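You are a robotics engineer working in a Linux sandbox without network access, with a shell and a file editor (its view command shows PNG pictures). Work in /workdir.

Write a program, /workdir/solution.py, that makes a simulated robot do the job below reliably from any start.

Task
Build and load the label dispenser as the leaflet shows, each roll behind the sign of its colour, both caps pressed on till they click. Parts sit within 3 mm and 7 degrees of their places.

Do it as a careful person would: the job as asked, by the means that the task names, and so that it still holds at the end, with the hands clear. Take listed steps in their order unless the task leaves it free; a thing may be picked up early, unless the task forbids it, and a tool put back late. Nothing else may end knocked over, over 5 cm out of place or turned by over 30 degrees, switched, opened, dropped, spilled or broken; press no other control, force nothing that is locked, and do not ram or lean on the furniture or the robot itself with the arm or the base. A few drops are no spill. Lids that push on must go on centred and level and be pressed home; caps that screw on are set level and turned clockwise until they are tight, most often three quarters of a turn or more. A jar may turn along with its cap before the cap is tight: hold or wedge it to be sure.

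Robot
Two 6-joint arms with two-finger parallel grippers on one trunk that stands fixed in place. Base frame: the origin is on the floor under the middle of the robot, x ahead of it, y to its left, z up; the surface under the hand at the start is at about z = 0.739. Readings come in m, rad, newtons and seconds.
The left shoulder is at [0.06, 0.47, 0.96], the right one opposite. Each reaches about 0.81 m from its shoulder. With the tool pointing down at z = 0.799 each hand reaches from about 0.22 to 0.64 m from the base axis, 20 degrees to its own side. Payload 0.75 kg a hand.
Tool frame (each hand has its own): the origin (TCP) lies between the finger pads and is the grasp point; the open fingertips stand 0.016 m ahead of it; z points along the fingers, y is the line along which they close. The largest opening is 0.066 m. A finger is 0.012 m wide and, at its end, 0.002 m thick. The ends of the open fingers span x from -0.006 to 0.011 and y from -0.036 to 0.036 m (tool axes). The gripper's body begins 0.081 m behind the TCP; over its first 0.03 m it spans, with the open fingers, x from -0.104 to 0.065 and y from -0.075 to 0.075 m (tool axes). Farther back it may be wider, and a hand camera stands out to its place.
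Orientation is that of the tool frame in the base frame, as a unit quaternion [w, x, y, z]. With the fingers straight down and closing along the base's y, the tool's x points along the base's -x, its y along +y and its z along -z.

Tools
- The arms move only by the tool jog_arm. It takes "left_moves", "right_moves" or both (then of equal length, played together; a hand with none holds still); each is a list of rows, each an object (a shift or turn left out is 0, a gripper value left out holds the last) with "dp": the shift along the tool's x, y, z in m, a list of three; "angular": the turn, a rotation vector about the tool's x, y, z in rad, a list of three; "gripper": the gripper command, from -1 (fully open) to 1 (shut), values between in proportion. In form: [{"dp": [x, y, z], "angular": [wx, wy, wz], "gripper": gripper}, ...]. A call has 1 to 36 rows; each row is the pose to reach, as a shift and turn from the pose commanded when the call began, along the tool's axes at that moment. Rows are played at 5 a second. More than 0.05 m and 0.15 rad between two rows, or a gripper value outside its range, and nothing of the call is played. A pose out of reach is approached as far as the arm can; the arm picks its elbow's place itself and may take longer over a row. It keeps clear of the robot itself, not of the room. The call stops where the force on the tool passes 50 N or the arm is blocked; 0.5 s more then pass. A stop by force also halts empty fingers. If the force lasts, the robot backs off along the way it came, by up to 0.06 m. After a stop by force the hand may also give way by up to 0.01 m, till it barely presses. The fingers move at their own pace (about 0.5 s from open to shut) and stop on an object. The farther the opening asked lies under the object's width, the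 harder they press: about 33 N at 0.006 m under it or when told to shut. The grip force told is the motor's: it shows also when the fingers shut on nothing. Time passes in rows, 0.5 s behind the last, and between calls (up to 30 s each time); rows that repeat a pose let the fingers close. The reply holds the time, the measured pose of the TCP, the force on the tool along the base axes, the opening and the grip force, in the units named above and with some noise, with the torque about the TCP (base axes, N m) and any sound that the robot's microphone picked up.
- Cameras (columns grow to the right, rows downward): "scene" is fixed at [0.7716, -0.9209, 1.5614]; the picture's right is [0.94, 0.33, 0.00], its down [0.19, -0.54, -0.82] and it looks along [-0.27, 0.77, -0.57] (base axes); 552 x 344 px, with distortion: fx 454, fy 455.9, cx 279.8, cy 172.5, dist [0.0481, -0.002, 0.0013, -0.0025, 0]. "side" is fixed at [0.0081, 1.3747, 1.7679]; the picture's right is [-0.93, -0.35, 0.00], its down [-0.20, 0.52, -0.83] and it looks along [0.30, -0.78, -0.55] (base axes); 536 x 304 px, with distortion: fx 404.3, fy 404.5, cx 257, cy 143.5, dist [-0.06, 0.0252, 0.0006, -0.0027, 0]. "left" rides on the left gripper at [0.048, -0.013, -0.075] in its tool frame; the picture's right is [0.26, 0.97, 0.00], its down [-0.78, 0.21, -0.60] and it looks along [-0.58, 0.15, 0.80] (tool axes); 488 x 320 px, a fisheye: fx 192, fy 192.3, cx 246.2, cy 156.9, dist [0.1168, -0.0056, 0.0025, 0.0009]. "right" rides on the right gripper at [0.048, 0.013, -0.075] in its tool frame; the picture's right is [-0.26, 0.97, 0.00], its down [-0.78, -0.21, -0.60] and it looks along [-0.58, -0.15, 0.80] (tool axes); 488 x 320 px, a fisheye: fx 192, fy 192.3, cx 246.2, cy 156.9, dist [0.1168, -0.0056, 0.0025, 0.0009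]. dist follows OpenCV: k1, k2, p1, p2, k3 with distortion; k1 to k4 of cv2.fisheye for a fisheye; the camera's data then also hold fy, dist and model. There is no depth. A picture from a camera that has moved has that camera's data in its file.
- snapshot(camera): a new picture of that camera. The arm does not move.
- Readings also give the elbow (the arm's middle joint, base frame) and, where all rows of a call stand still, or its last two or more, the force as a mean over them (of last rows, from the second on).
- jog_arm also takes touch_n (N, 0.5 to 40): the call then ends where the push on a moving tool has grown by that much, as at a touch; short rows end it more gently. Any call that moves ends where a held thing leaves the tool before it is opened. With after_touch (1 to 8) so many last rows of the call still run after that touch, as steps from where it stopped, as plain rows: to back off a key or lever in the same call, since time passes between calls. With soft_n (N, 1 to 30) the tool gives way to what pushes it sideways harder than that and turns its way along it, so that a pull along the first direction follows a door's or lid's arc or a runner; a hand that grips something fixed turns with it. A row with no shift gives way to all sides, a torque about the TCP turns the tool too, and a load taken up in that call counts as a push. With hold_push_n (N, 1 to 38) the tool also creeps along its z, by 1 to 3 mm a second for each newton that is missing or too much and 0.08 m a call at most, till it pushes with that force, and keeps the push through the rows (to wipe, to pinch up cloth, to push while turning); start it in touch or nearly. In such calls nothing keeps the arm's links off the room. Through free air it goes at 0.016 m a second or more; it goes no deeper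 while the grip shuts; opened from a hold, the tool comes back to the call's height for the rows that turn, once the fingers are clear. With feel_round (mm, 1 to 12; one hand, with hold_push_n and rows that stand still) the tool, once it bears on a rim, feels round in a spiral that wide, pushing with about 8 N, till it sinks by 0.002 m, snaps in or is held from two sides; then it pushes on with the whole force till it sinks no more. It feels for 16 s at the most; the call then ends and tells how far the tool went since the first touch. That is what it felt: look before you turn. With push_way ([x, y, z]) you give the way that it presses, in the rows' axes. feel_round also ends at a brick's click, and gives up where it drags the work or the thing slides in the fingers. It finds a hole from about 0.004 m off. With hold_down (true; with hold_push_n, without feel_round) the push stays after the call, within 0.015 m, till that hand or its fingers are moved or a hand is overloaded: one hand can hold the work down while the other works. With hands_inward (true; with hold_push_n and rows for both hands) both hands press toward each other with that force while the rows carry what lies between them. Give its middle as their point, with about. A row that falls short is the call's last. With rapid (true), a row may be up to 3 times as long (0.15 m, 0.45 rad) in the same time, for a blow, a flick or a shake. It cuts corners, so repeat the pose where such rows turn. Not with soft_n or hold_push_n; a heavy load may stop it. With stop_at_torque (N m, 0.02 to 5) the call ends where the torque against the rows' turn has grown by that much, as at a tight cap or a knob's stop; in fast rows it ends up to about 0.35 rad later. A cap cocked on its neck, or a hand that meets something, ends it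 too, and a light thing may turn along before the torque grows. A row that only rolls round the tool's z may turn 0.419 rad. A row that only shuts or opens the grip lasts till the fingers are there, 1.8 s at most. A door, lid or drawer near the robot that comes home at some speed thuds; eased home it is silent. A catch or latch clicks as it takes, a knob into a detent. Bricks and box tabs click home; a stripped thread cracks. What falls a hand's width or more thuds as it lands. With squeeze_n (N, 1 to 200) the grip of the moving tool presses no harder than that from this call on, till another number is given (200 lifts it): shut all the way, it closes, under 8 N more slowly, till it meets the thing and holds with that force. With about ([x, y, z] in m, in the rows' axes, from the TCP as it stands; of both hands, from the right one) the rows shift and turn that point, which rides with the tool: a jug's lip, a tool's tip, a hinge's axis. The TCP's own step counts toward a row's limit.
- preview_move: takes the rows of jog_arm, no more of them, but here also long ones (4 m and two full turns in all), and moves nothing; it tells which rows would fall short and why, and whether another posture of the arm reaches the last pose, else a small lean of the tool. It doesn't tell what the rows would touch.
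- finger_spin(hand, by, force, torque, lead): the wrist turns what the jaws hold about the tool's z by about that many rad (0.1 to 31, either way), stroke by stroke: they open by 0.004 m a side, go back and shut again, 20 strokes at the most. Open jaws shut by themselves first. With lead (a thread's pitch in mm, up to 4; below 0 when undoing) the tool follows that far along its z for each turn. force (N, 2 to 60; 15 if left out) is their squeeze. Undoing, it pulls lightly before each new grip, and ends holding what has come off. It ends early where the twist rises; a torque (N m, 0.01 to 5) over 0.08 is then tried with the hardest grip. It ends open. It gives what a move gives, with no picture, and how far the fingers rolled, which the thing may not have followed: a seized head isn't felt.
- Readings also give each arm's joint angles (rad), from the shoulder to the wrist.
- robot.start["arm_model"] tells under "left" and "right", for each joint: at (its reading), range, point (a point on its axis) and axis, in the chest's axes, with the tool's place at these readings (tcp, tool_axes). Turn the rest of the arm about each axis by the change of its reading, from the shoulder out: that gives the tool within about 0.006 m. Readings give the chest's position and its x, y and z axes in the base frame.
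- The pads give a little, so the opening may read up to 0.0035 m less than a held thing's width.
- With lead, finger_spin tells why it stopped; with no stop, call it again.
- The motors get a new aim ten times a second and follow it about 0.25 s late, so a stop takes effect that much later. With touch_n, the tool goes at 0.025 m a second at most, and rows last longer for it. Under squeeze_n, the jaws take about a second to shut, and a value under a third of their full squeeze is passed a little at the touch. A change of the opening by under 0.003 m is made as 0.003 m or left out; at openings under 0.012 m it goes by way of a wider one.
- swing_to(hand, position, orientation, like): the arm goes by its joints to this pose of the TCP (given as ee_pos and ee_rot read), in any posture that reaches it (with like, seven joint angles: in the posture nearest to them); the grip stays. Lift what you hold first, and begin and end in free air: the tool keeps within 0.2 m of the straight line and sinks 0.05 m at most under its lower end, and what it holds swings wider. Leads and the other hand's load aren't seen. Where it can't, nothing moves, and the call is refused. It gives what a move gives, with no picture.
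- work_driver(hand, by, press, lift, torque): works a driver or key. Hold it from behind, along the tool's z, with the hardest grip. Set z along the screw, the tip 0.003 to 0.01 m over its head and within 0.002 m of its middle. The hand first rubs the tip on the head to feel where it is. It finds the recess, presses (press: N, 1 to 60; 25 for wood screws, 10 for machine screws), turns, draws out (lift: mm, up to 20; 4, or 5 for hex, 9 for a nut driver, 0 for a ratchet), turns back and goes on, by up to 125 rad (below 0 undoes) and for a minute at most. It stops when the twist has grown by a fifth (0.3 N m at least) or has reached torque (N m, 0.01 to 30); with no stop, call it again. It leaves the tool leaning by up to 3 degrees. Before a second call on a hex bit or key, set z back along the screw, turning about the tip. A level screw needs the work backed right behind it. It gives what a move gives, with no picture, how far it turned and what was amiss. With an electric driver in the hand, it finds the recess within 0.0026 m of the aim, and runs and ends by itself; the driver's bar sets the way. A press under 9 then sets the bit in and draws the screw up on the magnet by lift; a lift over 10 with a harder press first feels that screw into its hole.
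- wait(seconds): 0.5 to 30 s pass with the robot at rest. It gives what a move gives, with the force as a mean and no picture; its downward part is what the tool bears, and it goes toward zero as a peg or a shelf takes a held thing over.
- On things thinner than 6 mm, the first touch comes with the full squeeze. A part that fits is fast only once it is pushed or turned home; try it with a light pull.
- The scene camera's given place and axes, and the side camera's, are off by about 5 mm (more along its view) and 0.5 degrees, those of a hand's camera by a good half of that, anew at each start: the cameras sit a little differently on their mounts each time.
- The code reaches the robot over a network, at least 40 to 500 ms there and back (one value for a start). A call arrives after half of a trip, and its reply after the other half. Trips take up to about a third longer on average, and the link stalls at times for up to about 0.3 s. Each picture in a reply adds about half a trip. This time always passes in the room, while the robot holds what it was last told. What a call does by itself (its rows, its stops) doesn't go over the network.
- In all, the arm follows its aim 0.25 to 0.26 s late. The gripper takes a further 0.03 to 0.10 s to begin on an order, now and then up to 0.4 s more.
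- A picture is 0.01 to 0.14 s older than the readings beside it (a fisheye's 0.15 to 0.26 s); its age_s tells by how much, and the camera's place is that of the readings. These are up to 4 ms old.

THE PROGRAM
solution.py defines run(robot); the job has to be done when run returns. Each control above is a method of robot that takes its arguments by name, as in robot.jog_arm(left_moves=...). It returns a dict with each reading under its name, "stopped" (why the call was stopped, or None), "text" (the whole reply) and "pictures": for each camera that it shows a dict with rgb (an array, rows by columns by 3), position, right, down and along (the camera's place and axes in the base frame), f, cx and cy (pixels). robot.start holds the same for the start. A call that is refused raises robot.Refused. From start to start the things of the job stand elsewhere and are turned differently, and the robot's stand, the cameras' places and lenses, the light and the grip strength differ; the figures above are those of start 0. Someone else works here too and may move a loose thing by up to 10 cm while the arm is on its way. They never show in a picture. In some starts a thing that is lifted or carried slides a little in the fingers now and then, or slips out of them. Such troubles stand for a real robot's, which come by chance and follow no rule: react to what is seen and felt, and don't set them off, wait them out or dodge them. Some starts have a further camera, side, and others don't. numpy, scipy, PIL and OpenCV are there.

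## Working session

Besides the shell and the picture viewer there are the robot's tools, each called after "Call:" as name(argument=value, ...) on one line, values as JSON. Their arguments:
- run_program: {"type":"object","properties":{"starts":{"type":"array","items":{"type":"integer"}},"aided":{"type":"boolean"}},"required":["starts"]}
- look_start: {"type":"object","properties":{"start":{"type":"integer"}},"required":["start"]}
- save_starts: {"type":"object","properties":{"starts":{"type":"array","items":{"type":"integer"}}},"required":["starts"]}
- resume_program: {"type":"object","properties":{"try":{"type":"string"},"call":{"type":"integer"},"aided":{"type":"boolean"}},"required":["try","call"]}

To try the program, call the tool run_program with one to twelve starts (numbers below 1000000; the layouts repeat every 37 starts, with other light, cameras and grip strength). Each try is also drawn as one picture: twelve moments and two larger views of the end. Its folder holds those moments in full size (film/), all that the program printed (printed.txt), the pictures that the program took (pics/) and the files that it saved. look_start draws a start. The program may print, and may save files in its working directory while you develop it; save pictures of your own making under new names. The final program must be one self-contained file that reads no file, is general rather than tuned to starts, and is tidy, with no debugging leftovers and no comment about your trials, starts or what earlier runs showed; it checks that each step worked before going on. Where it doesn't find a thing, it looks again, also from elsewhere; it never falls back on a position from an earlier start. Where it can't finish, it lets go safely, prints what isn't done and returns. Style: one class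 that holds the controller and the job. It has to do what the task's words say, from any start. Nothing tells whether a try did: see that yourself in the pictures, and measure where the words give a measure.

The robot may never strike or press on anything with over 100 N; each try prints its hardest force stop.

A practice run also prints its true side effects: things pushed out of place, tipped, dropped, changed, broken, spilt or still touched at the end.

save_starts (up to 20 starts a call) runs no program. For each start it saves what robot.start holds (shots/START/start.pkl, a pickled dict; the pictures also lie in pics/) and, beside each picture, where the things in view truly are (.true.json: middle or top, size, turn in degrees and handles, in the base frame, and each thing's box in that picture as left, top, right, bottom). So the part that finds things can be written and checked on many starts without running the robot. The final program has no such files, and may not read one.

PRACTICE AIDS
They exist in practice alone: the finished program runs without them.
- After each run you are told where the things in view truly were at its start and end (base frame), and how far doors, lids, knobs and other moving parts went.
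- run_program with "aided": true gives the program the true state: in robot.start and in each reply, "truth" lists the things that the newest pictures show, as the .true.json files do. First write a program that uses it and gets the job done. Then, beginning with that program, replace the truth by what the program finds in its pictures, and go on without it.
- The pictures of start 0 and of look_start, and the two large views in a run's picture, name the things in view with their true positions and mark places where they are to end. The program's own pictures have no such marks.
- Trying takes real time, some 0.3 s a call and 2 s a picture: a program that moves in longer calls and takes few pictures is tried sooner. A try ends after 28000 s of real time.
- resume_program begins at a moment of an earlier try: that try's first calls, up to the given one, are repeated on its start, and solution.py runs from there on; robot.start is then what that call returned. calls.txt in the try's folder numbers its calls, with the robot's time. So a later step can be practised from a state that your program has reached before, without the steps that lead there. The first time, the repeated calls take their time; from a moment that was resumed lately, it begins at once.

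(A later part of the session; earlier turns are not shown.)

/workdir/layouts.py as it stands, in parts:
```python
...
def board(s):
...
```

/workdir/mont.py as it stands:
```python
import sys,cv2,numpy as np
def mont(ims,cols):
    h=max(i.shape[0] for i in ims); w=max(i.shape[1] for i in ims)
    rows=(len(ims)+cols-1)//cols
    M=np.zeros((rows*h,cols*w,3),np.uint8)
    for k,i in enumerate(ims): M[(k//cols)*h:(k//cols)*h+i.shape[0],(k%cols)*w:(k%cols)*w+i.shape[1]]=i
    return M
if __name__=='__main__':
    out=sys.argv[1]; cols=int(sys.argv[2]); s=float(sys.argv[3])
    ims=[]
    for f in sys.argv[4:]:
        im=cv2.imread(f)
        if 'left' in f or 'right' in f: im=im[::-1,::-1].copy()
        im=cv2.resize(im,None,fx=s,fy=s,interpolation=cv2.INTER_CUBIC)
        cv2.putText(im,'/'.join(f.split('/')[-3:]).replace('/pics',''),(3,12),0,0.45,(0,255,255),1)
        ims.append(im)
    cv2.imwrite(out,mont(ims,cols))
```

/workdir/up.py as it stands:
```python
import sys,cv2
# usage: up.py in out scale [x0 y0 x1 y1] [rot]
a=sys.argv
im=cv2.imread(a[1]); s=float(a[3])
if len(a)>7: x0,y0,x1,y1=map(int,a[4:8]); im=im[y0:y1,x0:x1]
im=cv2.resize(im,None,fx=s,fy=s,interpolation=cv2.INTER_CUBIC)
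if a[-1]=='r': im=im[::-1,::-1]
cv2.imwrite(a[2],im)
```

```bash
cd /workdir
cat > vis.py <<'E'
import numpy as np, cv2
from types import SimpleNamespace as NS
from scipy.spatial.transform import Rotation

# ---------------------------------------------------------------- geometry (mm, rad)
def pose(p=(0, 0, 0), w=(0, 0, 0)):
    """A 4x4 transform from a shift and a rotation vector."""
    T = np.eye(4)
    T[:3, :3] = cv2.Rodrigues(np.asarray(w, float))[0]
    T[:3, 3] = p
    return T

def inv(T):
    out = np.eye(4)
    out[:3, :3] = T[:3, :3].T
    out[:3, 3] = -T[:3, :3].T @ T[:3, 3]
    return out

def twist(T):
    """The shift and the rotation vector of a transform, as one vector."""
    return np.r_[T[:3, 3], Rotation.from_matrix(T[:3, :3]).as_rotvec()]

def nudge(T, d):
    return T @ pose(d[:3], d[3:])

def apply(T, P):
    return np.asarray(P) @ T[:3, :3].T + T[:3, 3]

def unit(v):
    return v / np.maximum(np.linalg.norm(v, axis=-1, keepdims=True), 1e-12)

def camera_pose(pic):
    T = np.eye(4)
    T[:3, :3] = Rotation.from_matrix(np.c_[pic['right'], pic['down'], pic['along']]).as_matrix()
    T[:3, 3] = np.asarray(pic['position']) * 1000
    return T

def distort(pic, x, y):
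    k1, k2, p1, p2, k3 = pic['dist']
    r2 = x * x + y * y
    g = 1 + r2 * (k1 + r2 * (k2 + r2 * k3))
    return (x * g + 2 * p1 * x * y + p2 * (r2 + 2 * x * x),
            y * g + p1 * (r2 + 2 * y * y) + 2 * p2 * x * y)

def fisheye_radius(pic, th):
    k, t2 = pic['dist'], th * th
    return th * (1 + t2 * (k[0] + t2 * (k[1] + t2 * (k[2] + t2 * k[3]))))

def project(pic, P):
    """Pixels of points given in the camera's frame."""
    x, y, z = P[..., 0], P[..., 1], P[..., 2]
    if pic['model'] == 'fisheye':
        r = np.maximum(np.hypot(x, y), 1e-9)
        g = fisheye_radius(pic, np.arctan2(r, z)) / r
        x, y = x * g, y * g
    else:
        z = np.maximum(z, 0.6 * np.hypot(x, y) + 1e-6)
        x, y = distort(pic, x / z, y / z)
    return np.stack([pic['f'] * x + pic['cx'], pic['fy'] * y + pic['cy']], -1)

def rays(pic, uv):
    """Unit directions, in the camera's frame, of pixels."""
    x, y = (uv[..., 0] - pic['cx']) / pic['f'], (uv[..., 1] - pic['cy']) / pic['fy']
    if pic['model'] == 'fisheye':
        r = np.maximum(np.hypot(x, y), 1e-9)
        table = np.linspace(0, 1.6, 800)
        th = np.interp(r, fisheye_radius(pic, table), table)
        return np.stack([np.sin(th) * x / r, np.sin(th) * y / r, np.cos(th)], -1)
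    a, b = x, y
    for _ in range(6):
        da, db = distort(pic, a, b)
        a, b = a + x - da, b + y - db
    return unit(np.stack([a, b, np.ones_like(a)], -1))

# ---------------------------------------------------------------- shapes
def box(x, y, z, colour, side=None, edges=True):
    """A block between the given limits; side is the colour of its upright faces."""
    lo, hi = np.sort(np.array([x, y, z], float), 1).T
    colour = np.array(colour, float)
    return NS(lo=lo, hi=hi, axis=None, colour=colour, side=colour if side is None else np.array(side, float), edges=edges)

def cylinder(axis, centre, radius, span, colour, side=None, edges=True):
    """A cylinder along an axis; centre gives its two other coordinates, side the colour of its mantle."""
    limits = [(c - radius, c + radius) for c in centre]
    limits.insert(axis, span)
    solid = box(*limits, colour, side, edges)
    solid.axis, solid.radius = axis, radius
    return solid

def cast_solid(s, o, d):
    """Distance along rays from o to a solid, and the normal where they meet it."""
    safe = np.where(np.abs(d) < 1e-9, 1e-9, d)
    a, b = (s.lo - o) / safe, (s.hi - o) / safe
    near, far = np.minimum(a, b), np.maximum(a, b)
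    if s.axis is None:
        k = near.argmax(1)
        t0, t1 = near.max(1), far.min(1)
        return np.where((t0 < t1) & (t0 > 0), t0, np.inf), -np.eye(3)[k] * np.sign(safe)
    across = np.arange(3) != s.axis
    q, e = (o - (s.lo + s.hi) / 2) * across, d * across
    A, B = np.maximum((e * e).sum(1), 1e-12), e @ q
    disc = B * B - A * (q @ q - s.radius ** 2)
    root = np.sqrt(np.maximum(disc, 0))
    m0, m1 = (-B - root) / A, (-B + root) / A
    t0, t1 = np.maximum(m0, near[:, s.axis]), np.minimum(m1, far[:, s.axis])
    normal = np.where((m0 > near[:, s.axis])[:, None], (q + e * m0[:, None]) / s.radius, -np.sign(safe) * ~across)
    return np.where((disc > 0) & (t0 < t1) & (t0 > 0), t0, np.inf), normal

def cast(bodies, eye, d):
    """Depth, colour and body index that rays from eye meet among (solids, pose) pairs."""
    depth = np.full(len(d), np.inf)
    colour = np.zeros((len(d), 3))
    index = np.full(len(d), -1)
    for k, (solids, T) in enumerate(bodies):
        o, local = apply(inv(T), eye), d @ T[:3, :3]
        for s in solids:
            mid, reach = (s.lo + s.hi) / 2 - o, np.linalg.norm(s.hi - s.lo) / 2
            gap = mid @ mid - reach ** 2
            i = np.flatnonzero(local @ mid > np.sqrt(gap)) if gap > 0 else np.arange(len(d))
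            if not len(i):
                continue
            t, n = cast_solid(s, o, local[i])
            hit = t < depth[i] - 1e-4
            i, n = i[hit], n[hit]
            flat = np.abs(n[:, 2 if s.axis is None else s.axis]) > 0.9
            light = 0.62 + 0.38 * (n @ T[2, :3])
            depth[i], index[i] = t[hit], k
            colour[i] = np.where(flat[:, None], s.colour, s.side) * light[:, None]
    return depth, colour, index

def edge_points(solids, eye, step=2.0, like=None):
    """Points and tangents along the edges and outlines of solids seen from eye."""
    points, tangents = [], []
    def line(a, axis, s, ref):
        length = ref.hi[axis] - ref.lo[axis]
        if length < 2.5:
            return
        n = max(int((length - 3) / step), 1)
        P = np.tile(a, (n, 1))
        P[:, axis] = s.lo[axis] + 1.5 + (np.arange(n) + 0.5) / n * (s.hi[axis] - s.lo[axis] - 3)
        points.append(P)
        tangents.append(np.tile(np.eye(3)[axis], (n, 1)))
    for s, ref in zip(solids, like or solids):
        if not s.edges:
            continue
        thin = ref.hi - ref.lo < 0.5
        ends = [(s.hi[k],) if thin[k] else (s.lo[k], s.hi[k]) for k in range(3)]
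        if s.axis is None:
            for axis in range(3):
                for u in ends[(axis + 1) % 3]:
                    for v in ends[(axis + 2) % 3]:
                        line(np.roll([0.0, u, v], axis), axis, s, ref)
            continue
        mid = (s.lo + s.hi) / 2
        u, v = np.eye(3)[(s.axis + 1) % 3], np.eye(3)[(s.axis + 2) % 3]
        a = np.linspace(0, 2 * np.pi, max(int(2 * np.pi * ref.radius / step), 16), endpoint=False)[:, None]
        for end in ends[s.axis]:
            P = mid + s.radius * (np.cos(a) * u + np.sin(a) * v)
            P[:, s.axis] = end
            points.append(P)
            tangents.append(np.cos(a) * v - np.sin(a) * u)
        x, y = (eye - mid) @ u, (eye - mid) @ v
        half = np.arccos(min(s.radius / max(np.hypot(x, y), 1e-6), 1))
        for b in np.arctan2(y, x) + np.array([half, -half]):
            line(mid + s.radius * (np.cos(b) * u + np.sin(b) * v), s.axis, s, ref)
    if not points:
        return np.zeros((0, 3)), np.zeros((0, 3))
    return np.concatenate(points), np.concatenate(tangents)
E
cat > model.py <<'E'
from vis import *
GREY,TABLE,WOOD,SLATE,BLACK,WHITE,STEEL=(135,138,138),(70,120,95),(150,120,75),(48,56,68),(8,8,10),(195,195,182),(175,180,185)
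RUBBER=(42,42,44)
COL=dict(red=(175,45,50),yellow=(185,155,30),green=(50,135,65))
P0=dict(bh=12,sy0=29,sy1=87,sw=3,sx0=22,sx1=118,px=-22,py=98,cr=11,ch=22,pr=4,
  fi_x0=-46,fi_x1=126,fi_y=126,fw=8,fh=6,
  rk_x0=20,rk_x1=130,rk_y0=180,rk_y1=340,rk_h=10,
  rr_y=85,rr_w=4,rr_x0=-116,rr_x1=-24,rr_h=16,
  n0=20,n1=36,nz=41,foot=45,footz=10,rod=6,col=10,
  hole=5,bs_y=58,bs_l=19,bs_w=3.5,br_y=65,br_w=4,br_x=18,br_h=8,
  st_x=7,st_y=22,st_h=8,cr_x=25,cr_y=18,cr_h=8,core=12)
def shapes(p):
    p=NS(**p)
    S={}
    S['board']=[box((-900,900),(-1200,1200),(-30,-12),TABLE,edges=False),box((-150,150),(-390,390),(-12,0),GREY,(110,90,65)),
      box((p.fi_x0-p.fw,p.fi_x0),(-p.fi_y-p.fw,p.fi_y+p.fw),(0,p.fh),WOOD),
      box((p.rk_x0,p.rk_x1),(p.rk_y0,p.rk_y1),(0,p.rk_h),WOOD)]
    for s in (-1,1):
        S['board']+=[box((p.fi_x0,p.fi_x1),(s*p.fi_y,s*(p.fi_y+p.fw)),(0,p.fh),WOOD),
          box((p.rr_x0,p.rr_x1),(260+s*p.rr_y-p.rr_w,260+s*p.rr_y+p.rr_w),(0,p.rr_h),WOOD),
          box((-105-p.br_x,-105+p.br_x),(s*p.br_y-p.br_w,s*p.br_y+p.br_w),(0,p.br_h),WOOD)]
    for y in (-190,-265,-340): S['board'].append(box((-20-p.st_x,-20+p.st_x),(y-p.st_y,y+p.st_y),(0,p.st_h),(110,85,50)))
    for y in (-180,-265,-350): S['board'].append(box((85-p.cr_x,85+p.cr_x),(y-p.cr_y,y+p.cr_y),(0,p.cr_h),(110,85,50)))
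    S['base']=[box((-85,85),(-125,125),(0,p.bh),SLATE)]
    for y in (-p.sy1,-p.sy0,p.sy0,p.sy1): S['base'].append(box((p.sx0-40,p.sx1-40),(y-p.sw,y+p.sw),(p.bh,p.bh+.02),BLACK))
    for y in (-p.py,p.py): S['base']+=[cylinder(2,(p.px-40,y),p.cr,(p.bh,p.ch),SLATE,(30,34,40)),cylinder(2,(p.px-40,y),p.pr,(p.ch,49),STEEL,(130,130,130))]
    t=(-2.5,2.5)
    S['divider']=[box((-p.foot,p.foot),t,(0,p.footz),WHITE),box((-50,50),t,(p.footz,p.nz),WHITE),box((-p.n0,p.n0),t,(p.nz,55),WHITE),box((-50,-p.n1),t,(p.nz,55),WHITE),box((p.n1,50),t,(p.nz,55),WHITE)]
    S['roller']=[cylinder(1,(0,0),p.rod,(-104+p.col,104-p.col),STEEL,(110,112,115))]+[cylinder(1,(0,0),9,(s*(104-p.col),s*104),RUBBER) for s in (-1,1)]
    S['bar']=[box((-12,12),(-110,110),(0,12),STEEL)]+[cylinder(2,(0,y),p.hole,(12,12.02),(30,30,30)) for y in (-p.py,p.py)]+[box((-p.bs_w,p.bs_w),(y-p.bs_l,y+p.bs_l),(12,12.02),(110,112,115)) for y in (-p.bs_y,0,p.bs_y)]
    S['cap']=[cylinder(2,(0,0),9.5,(0,18),(55,55,57))]
    for c in COL:
        S['sign '+c]=[box((-3,3),(-18,18),(0,35),COL[c])]
        S['roll '+c]=[cylinder(1,(0,0),34.5,(-23,23),COL[c],np.array(COL[c])*.6+90),cylinder(1,(0,0),p.core,(-23.02,23.02),(70,45,25))]
    return S
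def start_layout():
    L={'board':('board',pose()),'base':('base',pose((40,0,0))),'bar':('bar',pose((-105,0,8)))}
    for k in range(4): L[f'divider {k}']=('divider',pose((75,192.5+45*k,0)))
    for k,x in enumerate((-42,-98)): L[f'roller {k}']=('roller',pose((x,260,16)))
    for k,y in enumerate((-200,-270)): L[f'cap {k}']=('cap',pose((-100,y,0)))
    for c,y in zip(('yellow','green','red'),(-190,-265,-340)): L['sign '+c]=('sign '+c,pose((-20,y,0)))
    for c,y in zip(('green','red','yellow'),(-180,-265,-350)): L['roll '+c]=('roll '+c,pose((85,y,34.5)))
    return L
def render(pic,C,bodies):
    h,w=pic['rgb'].shape[:2]
    uv=np.stack(np.meshgrid(np.arange(w),np.arange(h)),-1).reshape(-1,2).astype(float)
    d=rays(pic,uv)@C[:3,:3].T
    return cast(bodies,C[:3,3],d)[1].reshape(h,w,3).astype(np.uint8)
E
cat > exp2.py <<'E'
import numpy as np, pickle, os, sys, time
from scipy.spatial.transform import Rotation as Rot
def q2R(q): return Rot.from_quat([q[1],q[2],q[3],q[0]]).as_matrix()
DOWN=np.diag([-1.,1,-1])
def Rz(a): return Rot.from_euler('z',a,degrees=True).as_matrix()
def Ry(a): return Rot.from_euler('y',a,degrees=True).as_matrix()
def Rx(a): return Rot.from_euler('x',a,degrees=True).as_matrix()
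class B:
    def __init__(s,robot):
        s.r=robot; s.last=robot.start; s.log=[]
    def pose(s,h): return np.array(s.last[h+'_ee_pos']),q2R(s.last[h+'_ee_rot'])
    def move(s,h,p,R,g=None,step=0.03,**kw):
        p0,R0=s.pose(h)
        dp=R0.T@(p-p0); w=Rot.from_matrix(R0.T@R).as_rotvec()
        n=int(max(1,np.ceil(np.linalg.norm(dp)/step),np.ceil(np.linalg.norm(w)/0.12)))
        rows=[dict(dp=(dp*(i+1)/n).tolist(),angular=(w*(i+1)/n).tolist()) for i in range(n)]
        rows+=[rows[-1]]*2
        if g is not None:
            for r in rows: r['gripper']=g
        s.last=s.r.jog_arm(**{h+'_moves':rows},**kw)
        p1,R1=s.pose(h)
        print(h,'t',s.last['t'],'err',((p1-p)*1000).round(1),np.degrees(Rot.from_matrix(R1@R.T).as_rotvec()).round(2),s.last['stopped'],s.last[h+'_wrist_force'])
        if np.linalg.norm(p1-p)>0.02: print([l for l in s.last['text'].split('\n') if not l.startswith(('left_','right_','chest','t:'))])
    def snap(s,c,tag):
        r=s.r.snapshot(camera=c); s.log.append((tag,c,r,s.last)); return r
def run(robot):
    b=B(robot)
    sys.path.insert(0,'/workdir')
    T=robot.start['truth']
    g=[t for t in T if t['name']=='guide bar'][0]
    a=g['yaw']+90; Rb=Rz(a); c=np.array(g['centre'])+Rb@[0.105,0,0]; c[2]=g['foot_top_z'][0]-0.008
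    def look(h,p,yaw=0,pitch=0,tag='',roll=0):
        R=Rb@Rz(yaw)@Ry(-pitch)@DOWN@Rz(roll)
        b.move(h,c+Rb@np.array(p),R)
        return b.snap(h,tag)
    for h,p in (('left',[-0.03,0.30,0.1]),('right',[-0.1,-0.31,0.06])):
        b.move(h,c+Rb@np.array([p[0],p[1],0.2]),Rb@DOWN)
        b.move(h,c+Rb@np.array(p),Rb@DOWN)
        for gg in (-1,-0.6,-0.2,0.2,0.6,1):
            b.last=robot.jog_arm(**{h+'_moves':[dict(gripper=gg)]*4})
            print(gg,b.last[h+'_gripper_width'],b.last[h+'_gripper_force'])
            b.snap(h,'finger')
        b.last=robot.jog_arm(**{h+'_moves':[dict(gripper=-1)]*4})
        b.move(h,c+Rb@np.array([p[0],p[1],0.2]),Rb@DOWN)
    # the hands look at each other
    for gap in (0.10,0.06,0.035):
        b.move('left',np.array([0.33,gap,0.95]),Rz(-90)@Ry(-65)@DOWN)
        b.move('right',np.array([0.33,-gap,0.95]),Rz(90)@Ry(-65)@DOWN)
        b.snap('left','other'); b.snap('right','other')
    b.snap('scene','other')
    b.move('right',np.array([0.33,-0.08,0.95]),Rz(90)@Ry(-65)@DOWN)
    b.move('right',np.array([0.33,-0.07,0.95]),Rz(90)@Ry(-65)@DOWN@Rz(90))
    b.snap('left','other'); b.snap('right','other')
    b.move('right',np.array([0.33,-0.07,0.95]),Rz(90)@Ry(-10)@DOWN)
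    b.snap('left','other')
    b.move('right',np.array([0.33,-0.07,0.95]),Rz(0)@Ry(0)@DOWN)
    b.snap('left','other')
    b.move('right',c+Rb@np.array([-0.05,-0.35,0.2]),Rb@DOWN)
    b.move('left',c+Rb@np.array([-0.05,0.2,0.2]),Rb@DOWN)
    look('left',[0.03,0.10,0.09],pitch=35,tag='base')
    look('left',[-0.02,0.10,0.065],pitch=45,tag='base')
    look('left',[-0.03,0.08,0.07],pitch=30,yaw=-60,tag='base')
    look('left',[-0.10,0.06,0.05],pitch=0,yaw=-80,tag='bar')
    b.move('left',c+Rb@np.array([-0.05,0.2,0.2]),Rb@DOWN)
    look('left',[0.075,0.15,0.09],pitch=20,yaw=80,tag='div')
    b.move('left',c+Rb@np.array([-0.05,0.35,0.2]),Rb@DOWN)
    look('right',[-0.105,0.0,0.06],pitch=0,yaw=0,tag='bar')
    look('right',[-0.105,-0.05,0.06],pitch=20,yaw=80,tag='bar')
    b.move('right',c+Rb@np.array([-0.05,-0.2,0.2]),Rb@DOWN)
    look('right',[0.03,-0.22,0.09],pitch=35,yaw=0,tag='roll')
    b.move('right',c+Rb@np.array([-0.05,-0.2,0.2]),Rb@DOWN)
    pickle.dump((b.log,c,np.radians(a),robot.start),open('log.pkl','wb'))
E
cp exp2.py solution.py
```

```text
(no output)
```

Call:
run_program(starts=[8], aided=true)

```text
start 8: the program ran to its end; ended at 125 s after 75 calls; force stops 0; side effects: none; picture: runs/005_start8/film.png
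truly, at the start (base frame, m): divider plate middle [0.481, 0.305, 0.773], turned -92.0 degrees; divider plate middle [0.48, 0.26, 0.773], turned -92.0 degrees; divider plate middle [0.478, 0.215, 0.773], turned -92.0 degrees; divider plate middle [0.477, 0.17, 0.773], turned -92.0 degrees; roller middle [0.306, 0.243, 0.761], turned -92.0 degrees; roller middle [0.362, 0.241, 0.761], turned -92.0 degrees; sticker roll middle [0.472, -0.287, 0.78], turned -92.0 degrees; lane sign middle [0.364, -0.359, 0.763], turned -92.0 degrees; sticker roll middle [0.469, -0.372, 0.78], turned -92.0 degrees; lane sign middle [0.369, -0.209, 0.763], turned -92.0 degrees; sticker roll middle [0.475, -0.202, 0.78], turned -92.0 degrees; lane sign middle [0.367, -0.284, 0.763], turned -92.0 degrees; guide bar middle [0.291, -0.016, 0.759], turned -92.0 degrees; push cap middle [0.289, -0.216, 0.754], turned -92.0 degrees; push cap middle [0.287, -0.286, 0.754], turned -92.0 degrees; dispenser kit board middle [0.396, -0.02, 0.747], turned -92.0 degrees
truly, at the end (base frame, m): divider plate middle [0.481, 0.305, 0.773], turned -92.0 degrees; divider plate middle [0.48, 0.26, 0.773], turned -92.0 degrees; divider plate middle [0.478, 0.215, 0.773], turned -92.0 degrees; divider plate middle [0.477, 0.17, 0.773], turned -92.0 degrees; roller middle [0.306, 0.243, 0.761], turned -92.0 degrees; roller middle [0.362, 0.241, 0.761], turned -92.0 degrees; sticker roll middle [0.472, -0.287, 0.78], turned -92.0 degrees; lane sign middle [0.364, -0.359, 0.763], turned -92.0 degrees; sticker roll middle [0.469, -0.372, 0.78], turned -92.0 degrees; lane sign middle [0.369, -0.209, 0.763], turned -92.0 degrees; sticker roll middle [0.475, -0.202, 0.78], turned -92.0 degrees; lane sign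 middle [0.367, -0.284, 0.763], turned -92.0 degrees; guide bar middle [0.291, -0.016, 0.759], turned -92.0 degrees; push cap middle [0.289, -0.216, 0.754], turned -92.0 degrees; push cap middle [0.287, -0.286, 0.754], turned -92.0 degrees; dispenser base middle [0.436, -0.021, 0.77], turned -92.0 degrees
left t 2.9 err [ 1.  -2.6  0.3] [-0.34  0.46 -0.06] None [6.8, -4.6, 1.8]
left t 4.9 err [-0.1 -0.5  2.9] [-0.58 -0.45 -0.06] None [1.0, -0.8, 3.7]
-1 0.066 0.0
-0.6 0.053 0.0
-0.2 0.04 0.0
0.2 0.026 0.1
0.6 0.013 0.0
1 0.0 17.5
left t 22.1 err [ -3.1   2.9 -11.9] [ 0.94  1.59 -0.06] None [-0.1, 1.0, -5.7]
right t 24.9 err [ 0.2  2.2 -1.2] [ 0.01  0.46 -0.06] None [6.5, 5.6, 1.1]
right t 27.1 err [3.  3.  4.2] [ 0.67 -0.81 -0.06] None [2.0, 2.1, 3.7]
-1 0.066 0.0
-0.6 0.053 0.1
-0.2 0.04 0.1
0.2 0.026 0.0
0.6 0.013 0.0
1 0.0 17.2
right t 44.5 err [-3.4 -2.4 -7. ] [-0.44  0.81  0.05] None [0.3, 0.3, -6.3]
left t 48.9 err [0.7 0.6 8.8] [-0.22 -1.26  0.13] None [-6.6, 5.1, 0.8]
right t 53.3 err [0.7 0.2 6.3] [-0.07 -0.78  0.17] None [-7.7, -4.1, 2.0]
left t 55.8 err [-0.5 -0.4  1.1] [ 0.18  0.19 -0.31] None [-7.1, 6.6, 1.1]
right t 57.4 err [-0.5 -0.3  0.6] [ 0.18 -0.14 -0.09] None [-6.2, -6.0, 2.6]
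left t 59.6 err [0.  0.6 0. ] [-0.22 -0.04 -0.07] None [-6.1, 6.8, 1.8]
right t 61.0 err [ 1.4 -1.3  1.5] [0.11 0.34 0.22] None [-6.8, -6.4, 0.8]
right t 63.9 err [ 2.7  2.4 -6.2] [-0.36  0.75 -0.58] None [8.2, 6.7, -4.8]
right t 67.7 err [-2.5 -2.1 -4.6] [-0.48  0.07  0.32] None [0.6, 0.5, -5.5]
right t 72.8 err [1.5 0.2 9.5] [ 0.71 -0.76 -0.55] None [-6.9, -8.8, -3.1]
right t 77.3 err [-1.5  0.6 -0.1] [ 0.11 -0.23  0.8 ] None [-7.9, -9.5, -2.3]
right t 81.0 err [-0.2  4.1 -2.6] [ 0.24  0.45 -0.18] None [7.4, 2.7, -0.5]
left t 85.3 err [ 0.5 -1.5 -0.2] [0.   0.   0.05] None [-8.3, 6.8, -2.6]
left t 87.8 err [ 3.1  1.8 -0.9] [0.23 0.08 0.51] None [-5.4, 7.4, 3.2]
left t 89.9 err [ 0.4 -3.1  0. ] [-0.23 -0.28 -0.45] None [2.4, -5.3, -0.8]
left t 93.3 err [-4.4  4.4 -6.5] [0.93 0.82 0.06] None [-2.6, 2.7, -3.7]
left t 96.2 err [ 4.3 -1.4  7.8] [-0.59 -0.85  0.28] None [-6.5, 10.6, 2.6]
left t 100.2 err [ 1.8 -2.7 -7.3] [ 0.01  0.46 -0.41] None [8.3, -6.9, -1.6]
left t 104.0 err [-2.1  0.7  5.7] [-0.35 -0.16  0.01] None [-13.5, 14.3, 0.8]
left t 108.0 err [ 0.5 -2.6 -2. ] [-0.11  0.    0.17] None [8.3, -4.7, -1.5]
right t 111.8 err [ 1.4 -5.3  1.3] [-0.23 -0.23 -0.18] None [-5.3, -9.9, 0.6]
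right t 115.8 err [-0.1  0.7 -7.8] [-1.02  0.06  0.13] None [5.6, 10.1, -5.5]
right t 119.7 err [-3.1 -4.  -3.5] [0.24 0.57 0.17] None [1.1, 1.3, -6.6]
right t 122.1 err [ 6.2  5.3 15. ] [ 1.2  -1.27 -0.74] None [0.8, 1.3, 4.0]
right t 124.9 err [ -4.3  -3.7 -12.9] [-1.01  1.39  0.51] None [0.4, -0.8, -6.9]
```

```bash
cd /workdir; L=($(ls runs/005_start8/pics/0{0[1-9],[1-9]?}_*.png)); echo ${L[@]} | sed 's/runs.005_start8.pics.//g'; python3 mont.py v/a.png 3 1.2 ${L[0]} ${L[3]} ${L[5]} ${L[6]} ${L[9]} ${L[11]} ${L[14]} ${L[16]} ${L[17]} ${L[19]} ${L[21]} ${L[22]}
```

```text
005_left.png 007_left.png 009_left.png 012_left.png 014_left.png 016_left.png 024_right.png 026_right.png 029_right.png 031_right.png 033_right.png 036_right.png 042_left.png 043_right.png 047_left.png 048_right.png 052_left.png 053_right.png 054_scene.png 058_left.png 059_right.png 062_left.png 064_left.png 070_left.png 072_left.png 075_left.png 077_left.png 081_left.png 085_right.png 088_right.png 092_right.png
```

View /workdir/v/a.png

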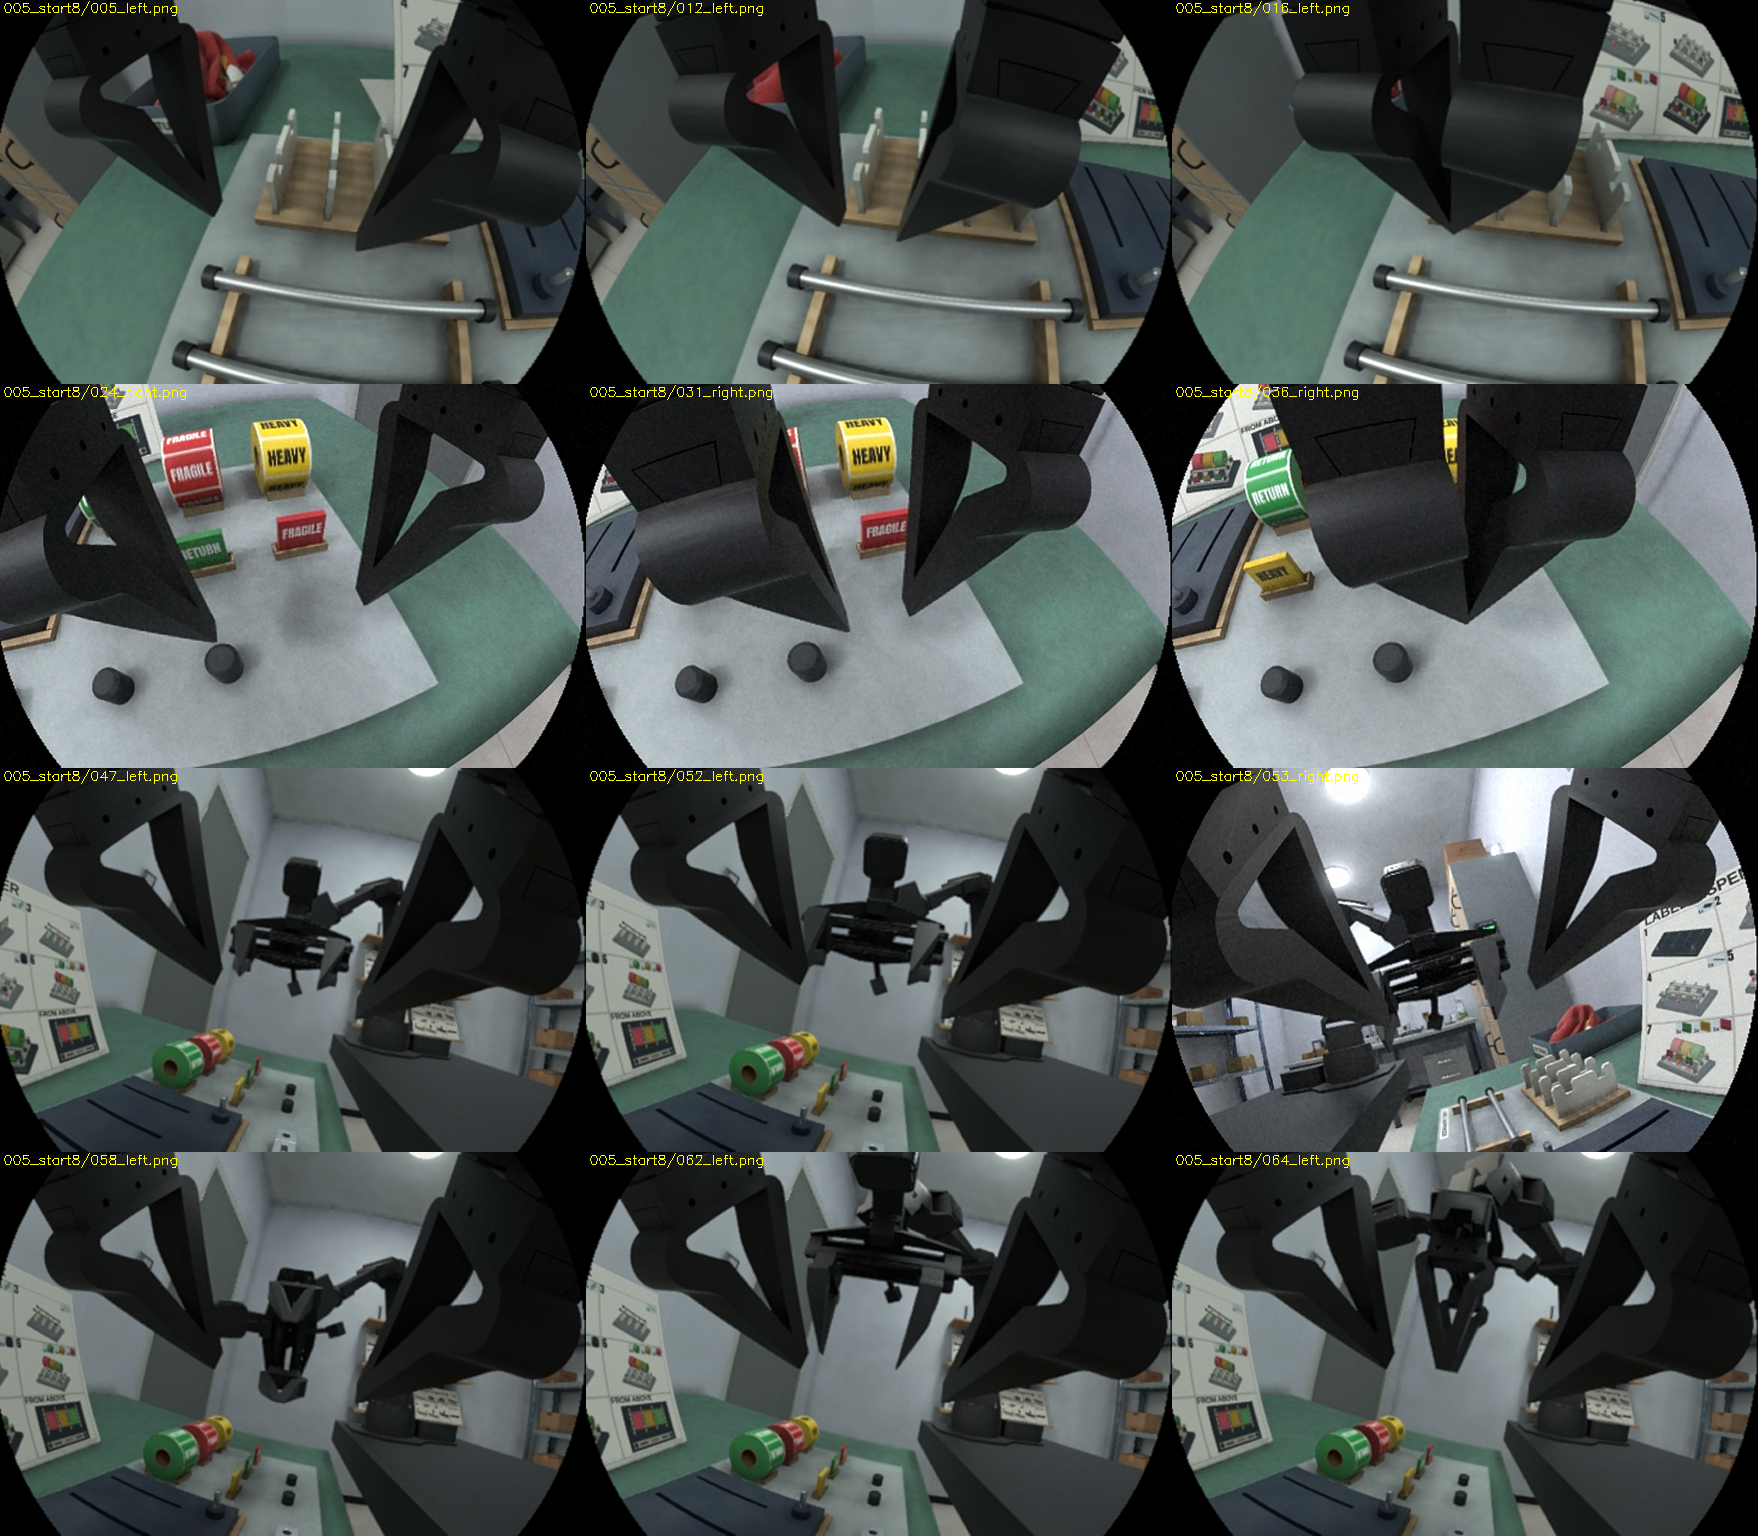

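```bash
cd /workdir; python3 - <<'E'
import cv2,numpy as np
from mont import mont
ims=[]
for f,b in (('062_left',(170,0,320,200)),('064_left',(160,0,310,200)),('058_left',(165,60,315,260))):
    im=cv2.imread(f'runs/005_start8/pics/{f}.png')[::-1,::-1][b[1]:b[3],b[0]:b[2]]
    im=(255*(im/255.)**0.55).astype(np.uint8)
    ims.append(cv2.resize(im,None,fx=3.5,fy=3.5,interpolation=cv2.INTER_CUBIC))
cv2.imwrite('v/a.png',mont(ims,3))
E
```

```text
(no output)
```

View /workdir/v/a.png

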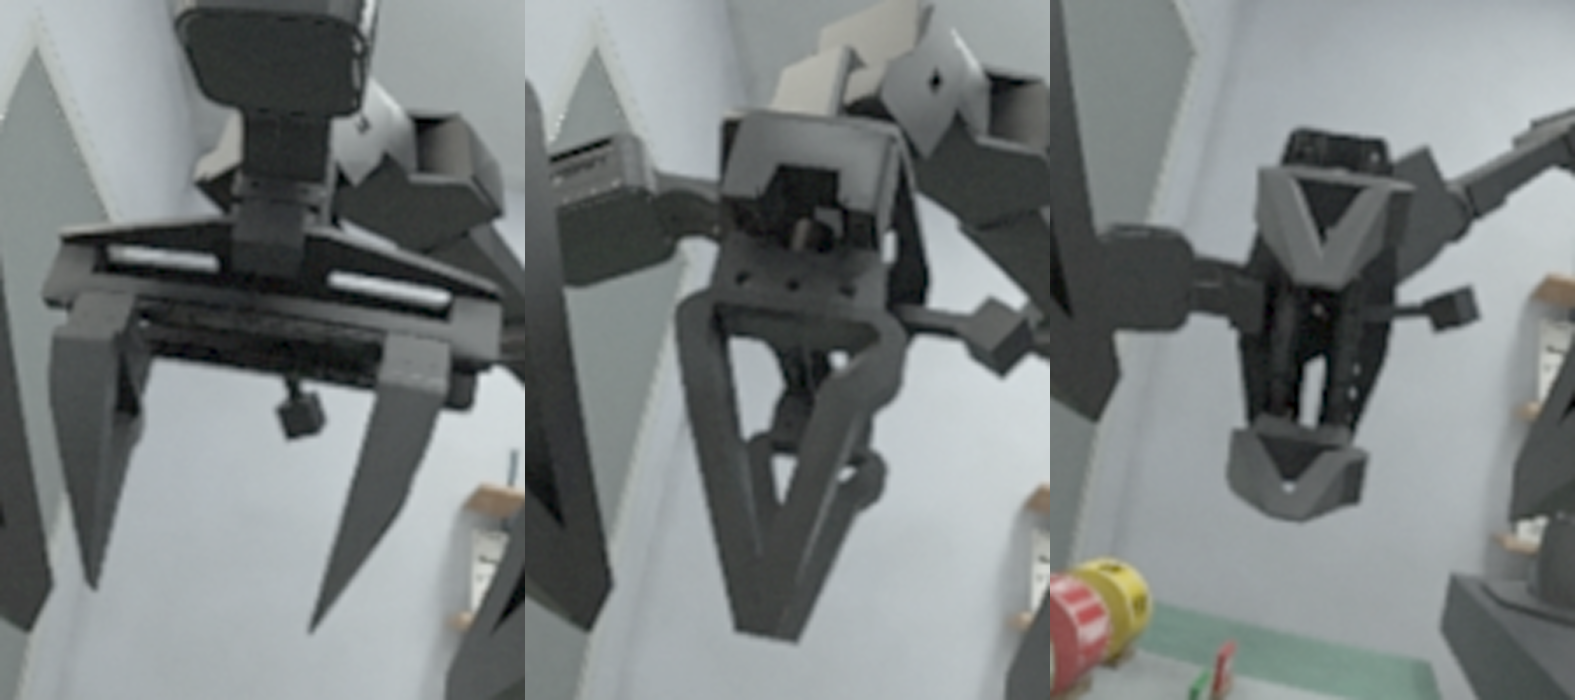

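```bash
cd /workdir; cat > data.py <<'E'
import pickle,numpy as np
from vis import *
def tool_pose(rd,h):
    q=rd[h+'_ee_rot']; T=np.eye(4); T[:3,:3]=Rotation.from_quat([q[1],q[2],q[3],q[0]]).as_matrix(); T[:3,3]=np.array(rd[h+'_ee_pos'])*1000; return T
def views(run):
    L=pickle.load(open(f'runs/{run}/log.pkl','rb'))[0]
    return [NS(tag=t,h=c,pic=r['pictures'][c],rd=rd,run=run) for t,c,r,rd in L if c in('left','right')]
def start(s): return pickle.load(open(f'shots/{s}/start.pkl','rb'))
E
python3 - <<'E'
from data import *
import cv2
from mont import mont
V=[v for v in views('005_start8') if v.tag=='finger']
for h in ('left','right'):
    M=np.array([twist(inv(tool_pose(start(s),h))@camera_pose(start(s)['pictures'][h])) for s in range(37)])
    print(h,M.mean(0).round(4),M.std(0).round(4))
print([ (start(s)['pictures']['left']['f'],start(s)['pictures']['left']['cx'],start(s)['pictures']['left']['rgb'].shape) for s in range(6)])
ims=[]
for v in (V[6],V[9]):
    im=v.pic['rgb'][:,:,::-1]; im=(255*(im/255.)**0.6).astype(np.uint8)
    im=cv2.resize(im,None,fx=2,fy=2,interpolation=cv2.INTER_CUBIC)
    for x in range(0,488,50): cv2.line(im,(2*x,0),(2*x,8),(0,255,255)); cv2.putText(im,str(x),(2*x,20),0,.4,(0,255,255))
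    for y in range(0,320,50): cv2.line(im,(0,2*y),(8,2*y),(0,255,255)); cv2.putText(im,str(y),(10,2*y+4),0,.4,(0,255,255))
    ims.append(im)
cv2.imwrite('v/a.png',mont(ims,2))
E
```

```text
left [ 48.6346 -12.1152 -74.8305  -0.5437  -0.4181   1.2636] [0.2886 0.1218 0.2444 0.001  0.0014 0.0009]
right [ 48.3252  12.7216 -73.3589  -0.4475  -0.5824   1.7591] [0.1851 0.1667 0.1642 0.0013 0.0012 0.0012]
[(192.0, 246.2, (320, 488, 3)), (192.0, 246.2, (320, 488, 3)), (192.0, 246.2, (320, 488, 3)), (192.0, 246.2, (320, 488, 3)), (192.0, 246.2, (320, 488, 3)), (192.0, 246.2, (320, 488, 3))]
```

View /workdir/v/a.png

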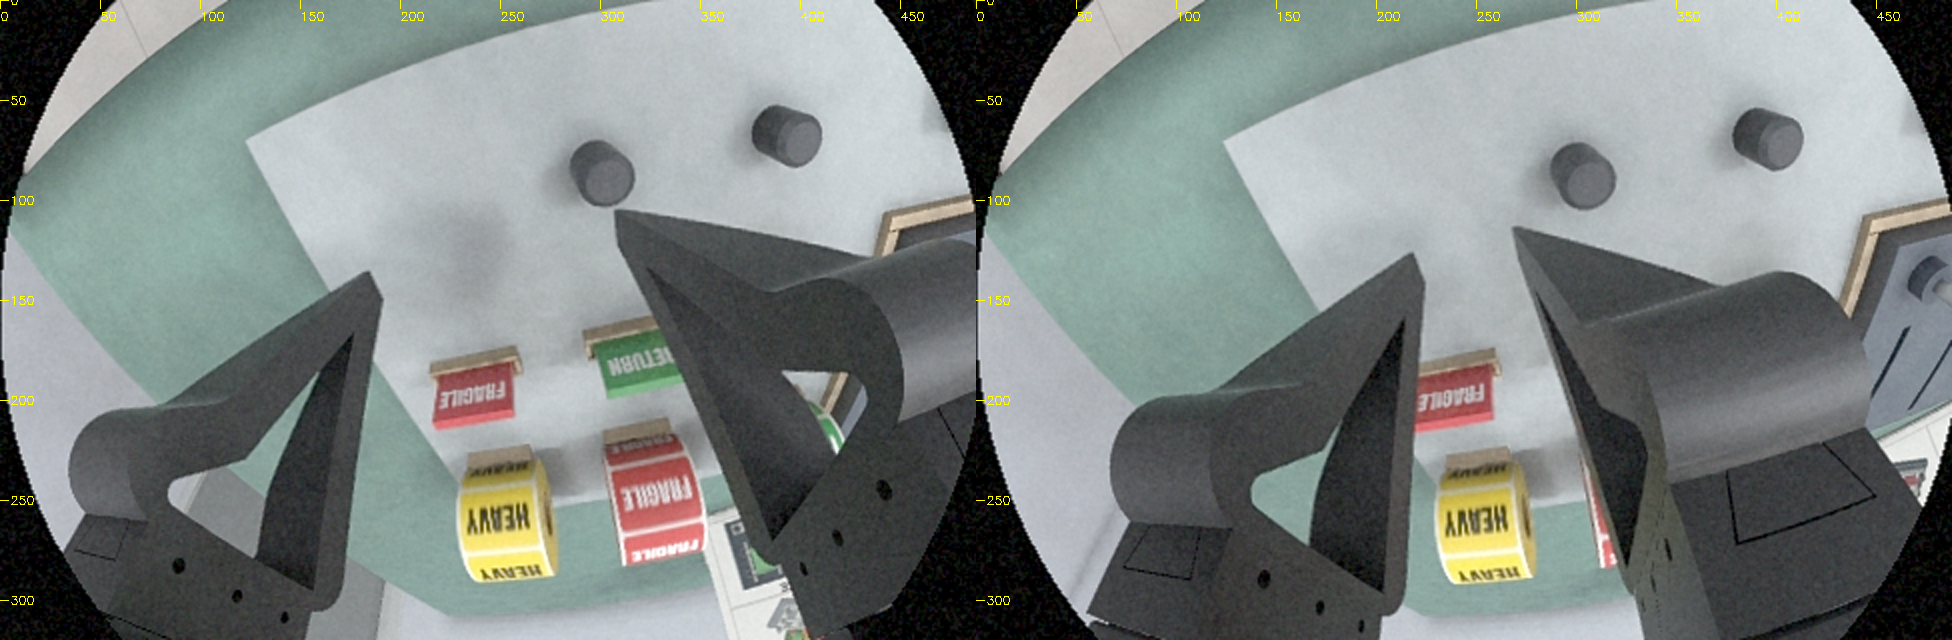

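```bash
cd /workdir; python3 - <<'E'
from data import *
from scipy.optimize import least_squares
V=[v for v in views('005_start8') if v.tag=='finger']
a,b=V[6],V[9]
M=inv(tool_pose(a.rd,'right'))@camera_pose(a.pic); M[:3,3]=(48,13,-75)
pts=dict(A=[(33,1,307.5,104.5),(33,-1,184.5,135.5),(13.2,1,268.5,113),(13.2,-1,218.5,126)],
 B=[(33,1,308.5,121),(33,-1,191.5,149.5),(13.2,-1,224.5,141)],
 h1=[(33,1,442,245),(33,-1,89.5,283),(13.2,-1,144,289.5)],
 h2=[(33,1,419,268.5),(33,-1,119,298),(13.2,-1,172,304)],
 h3=[(33,1,402,284),(33,-1,142,309),(13.2,-1,192.5,313)],
 win=[(33,1,323,132),(33,-1,177,166),(13.2,-1,215,157)],
 wtop=[(33,1,386,270),(33,-1,157,295),(13.2,-1,203.5,297)],
 wk=[(33,1,391,185),(33,-1,123,229),(13.2,-1,174,226)],
 knee=[(33,1,385,146),(13.2,1,305,163),(13.2,-1,168,192)],
 outk=[(33,1,436,128),(13.2,1,374,143)],
 lowback=[(33,-1,163,305),(13.2,-1,208,308),(33,1,382,275)],
 bulgeo=[(33,-1,44,257),(13.2,-1,75,260),(13.2,1,446,214)],
 bulgei=[(33,-1,73,260),(13.2,-1,128,263),(13.2,1,348,240),(33,1,451,211)],
)
for k,L in pts.items():
    f=lambda p: np.concatenate([project(a.pic,apply(inv(M),np.array([p[0],s*(o+p[1]),p[2]])))-(u,v) for o,s,u,v in L])
    r=least_squares(f,[0,0,0]); print(k,r.x.round(1),np.abs(r.fun).max().round(1))
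E
```

```text
A [ 5.7  0.9 16.8] 1.3
B [-4.3  0.9 17. ] 1.3
h1 [  7.7  10.4 -63.4] 2.5
h2 [ -5.1  10.3 -63.4] 2.5
h3 [-16.8   9.7 -63.6] 2.3
win [-0.8  2.7 -1.9] 1.6
wtop [-22.9   9.3 -56.5] 1.8
wk [  4.9   9.6 -42.7] 3.7
knee [ 16.1   6.8 -38.8] 4.9
outk [ 18.2  24.4 -38.9] 0.5
lowback [-27.9   9.2 -58.3] 5.2
bulgeo [ 15.7  29.3 -60.6] 0.9
bulgei [ 16.9   9.  -60.8] 3.5
```

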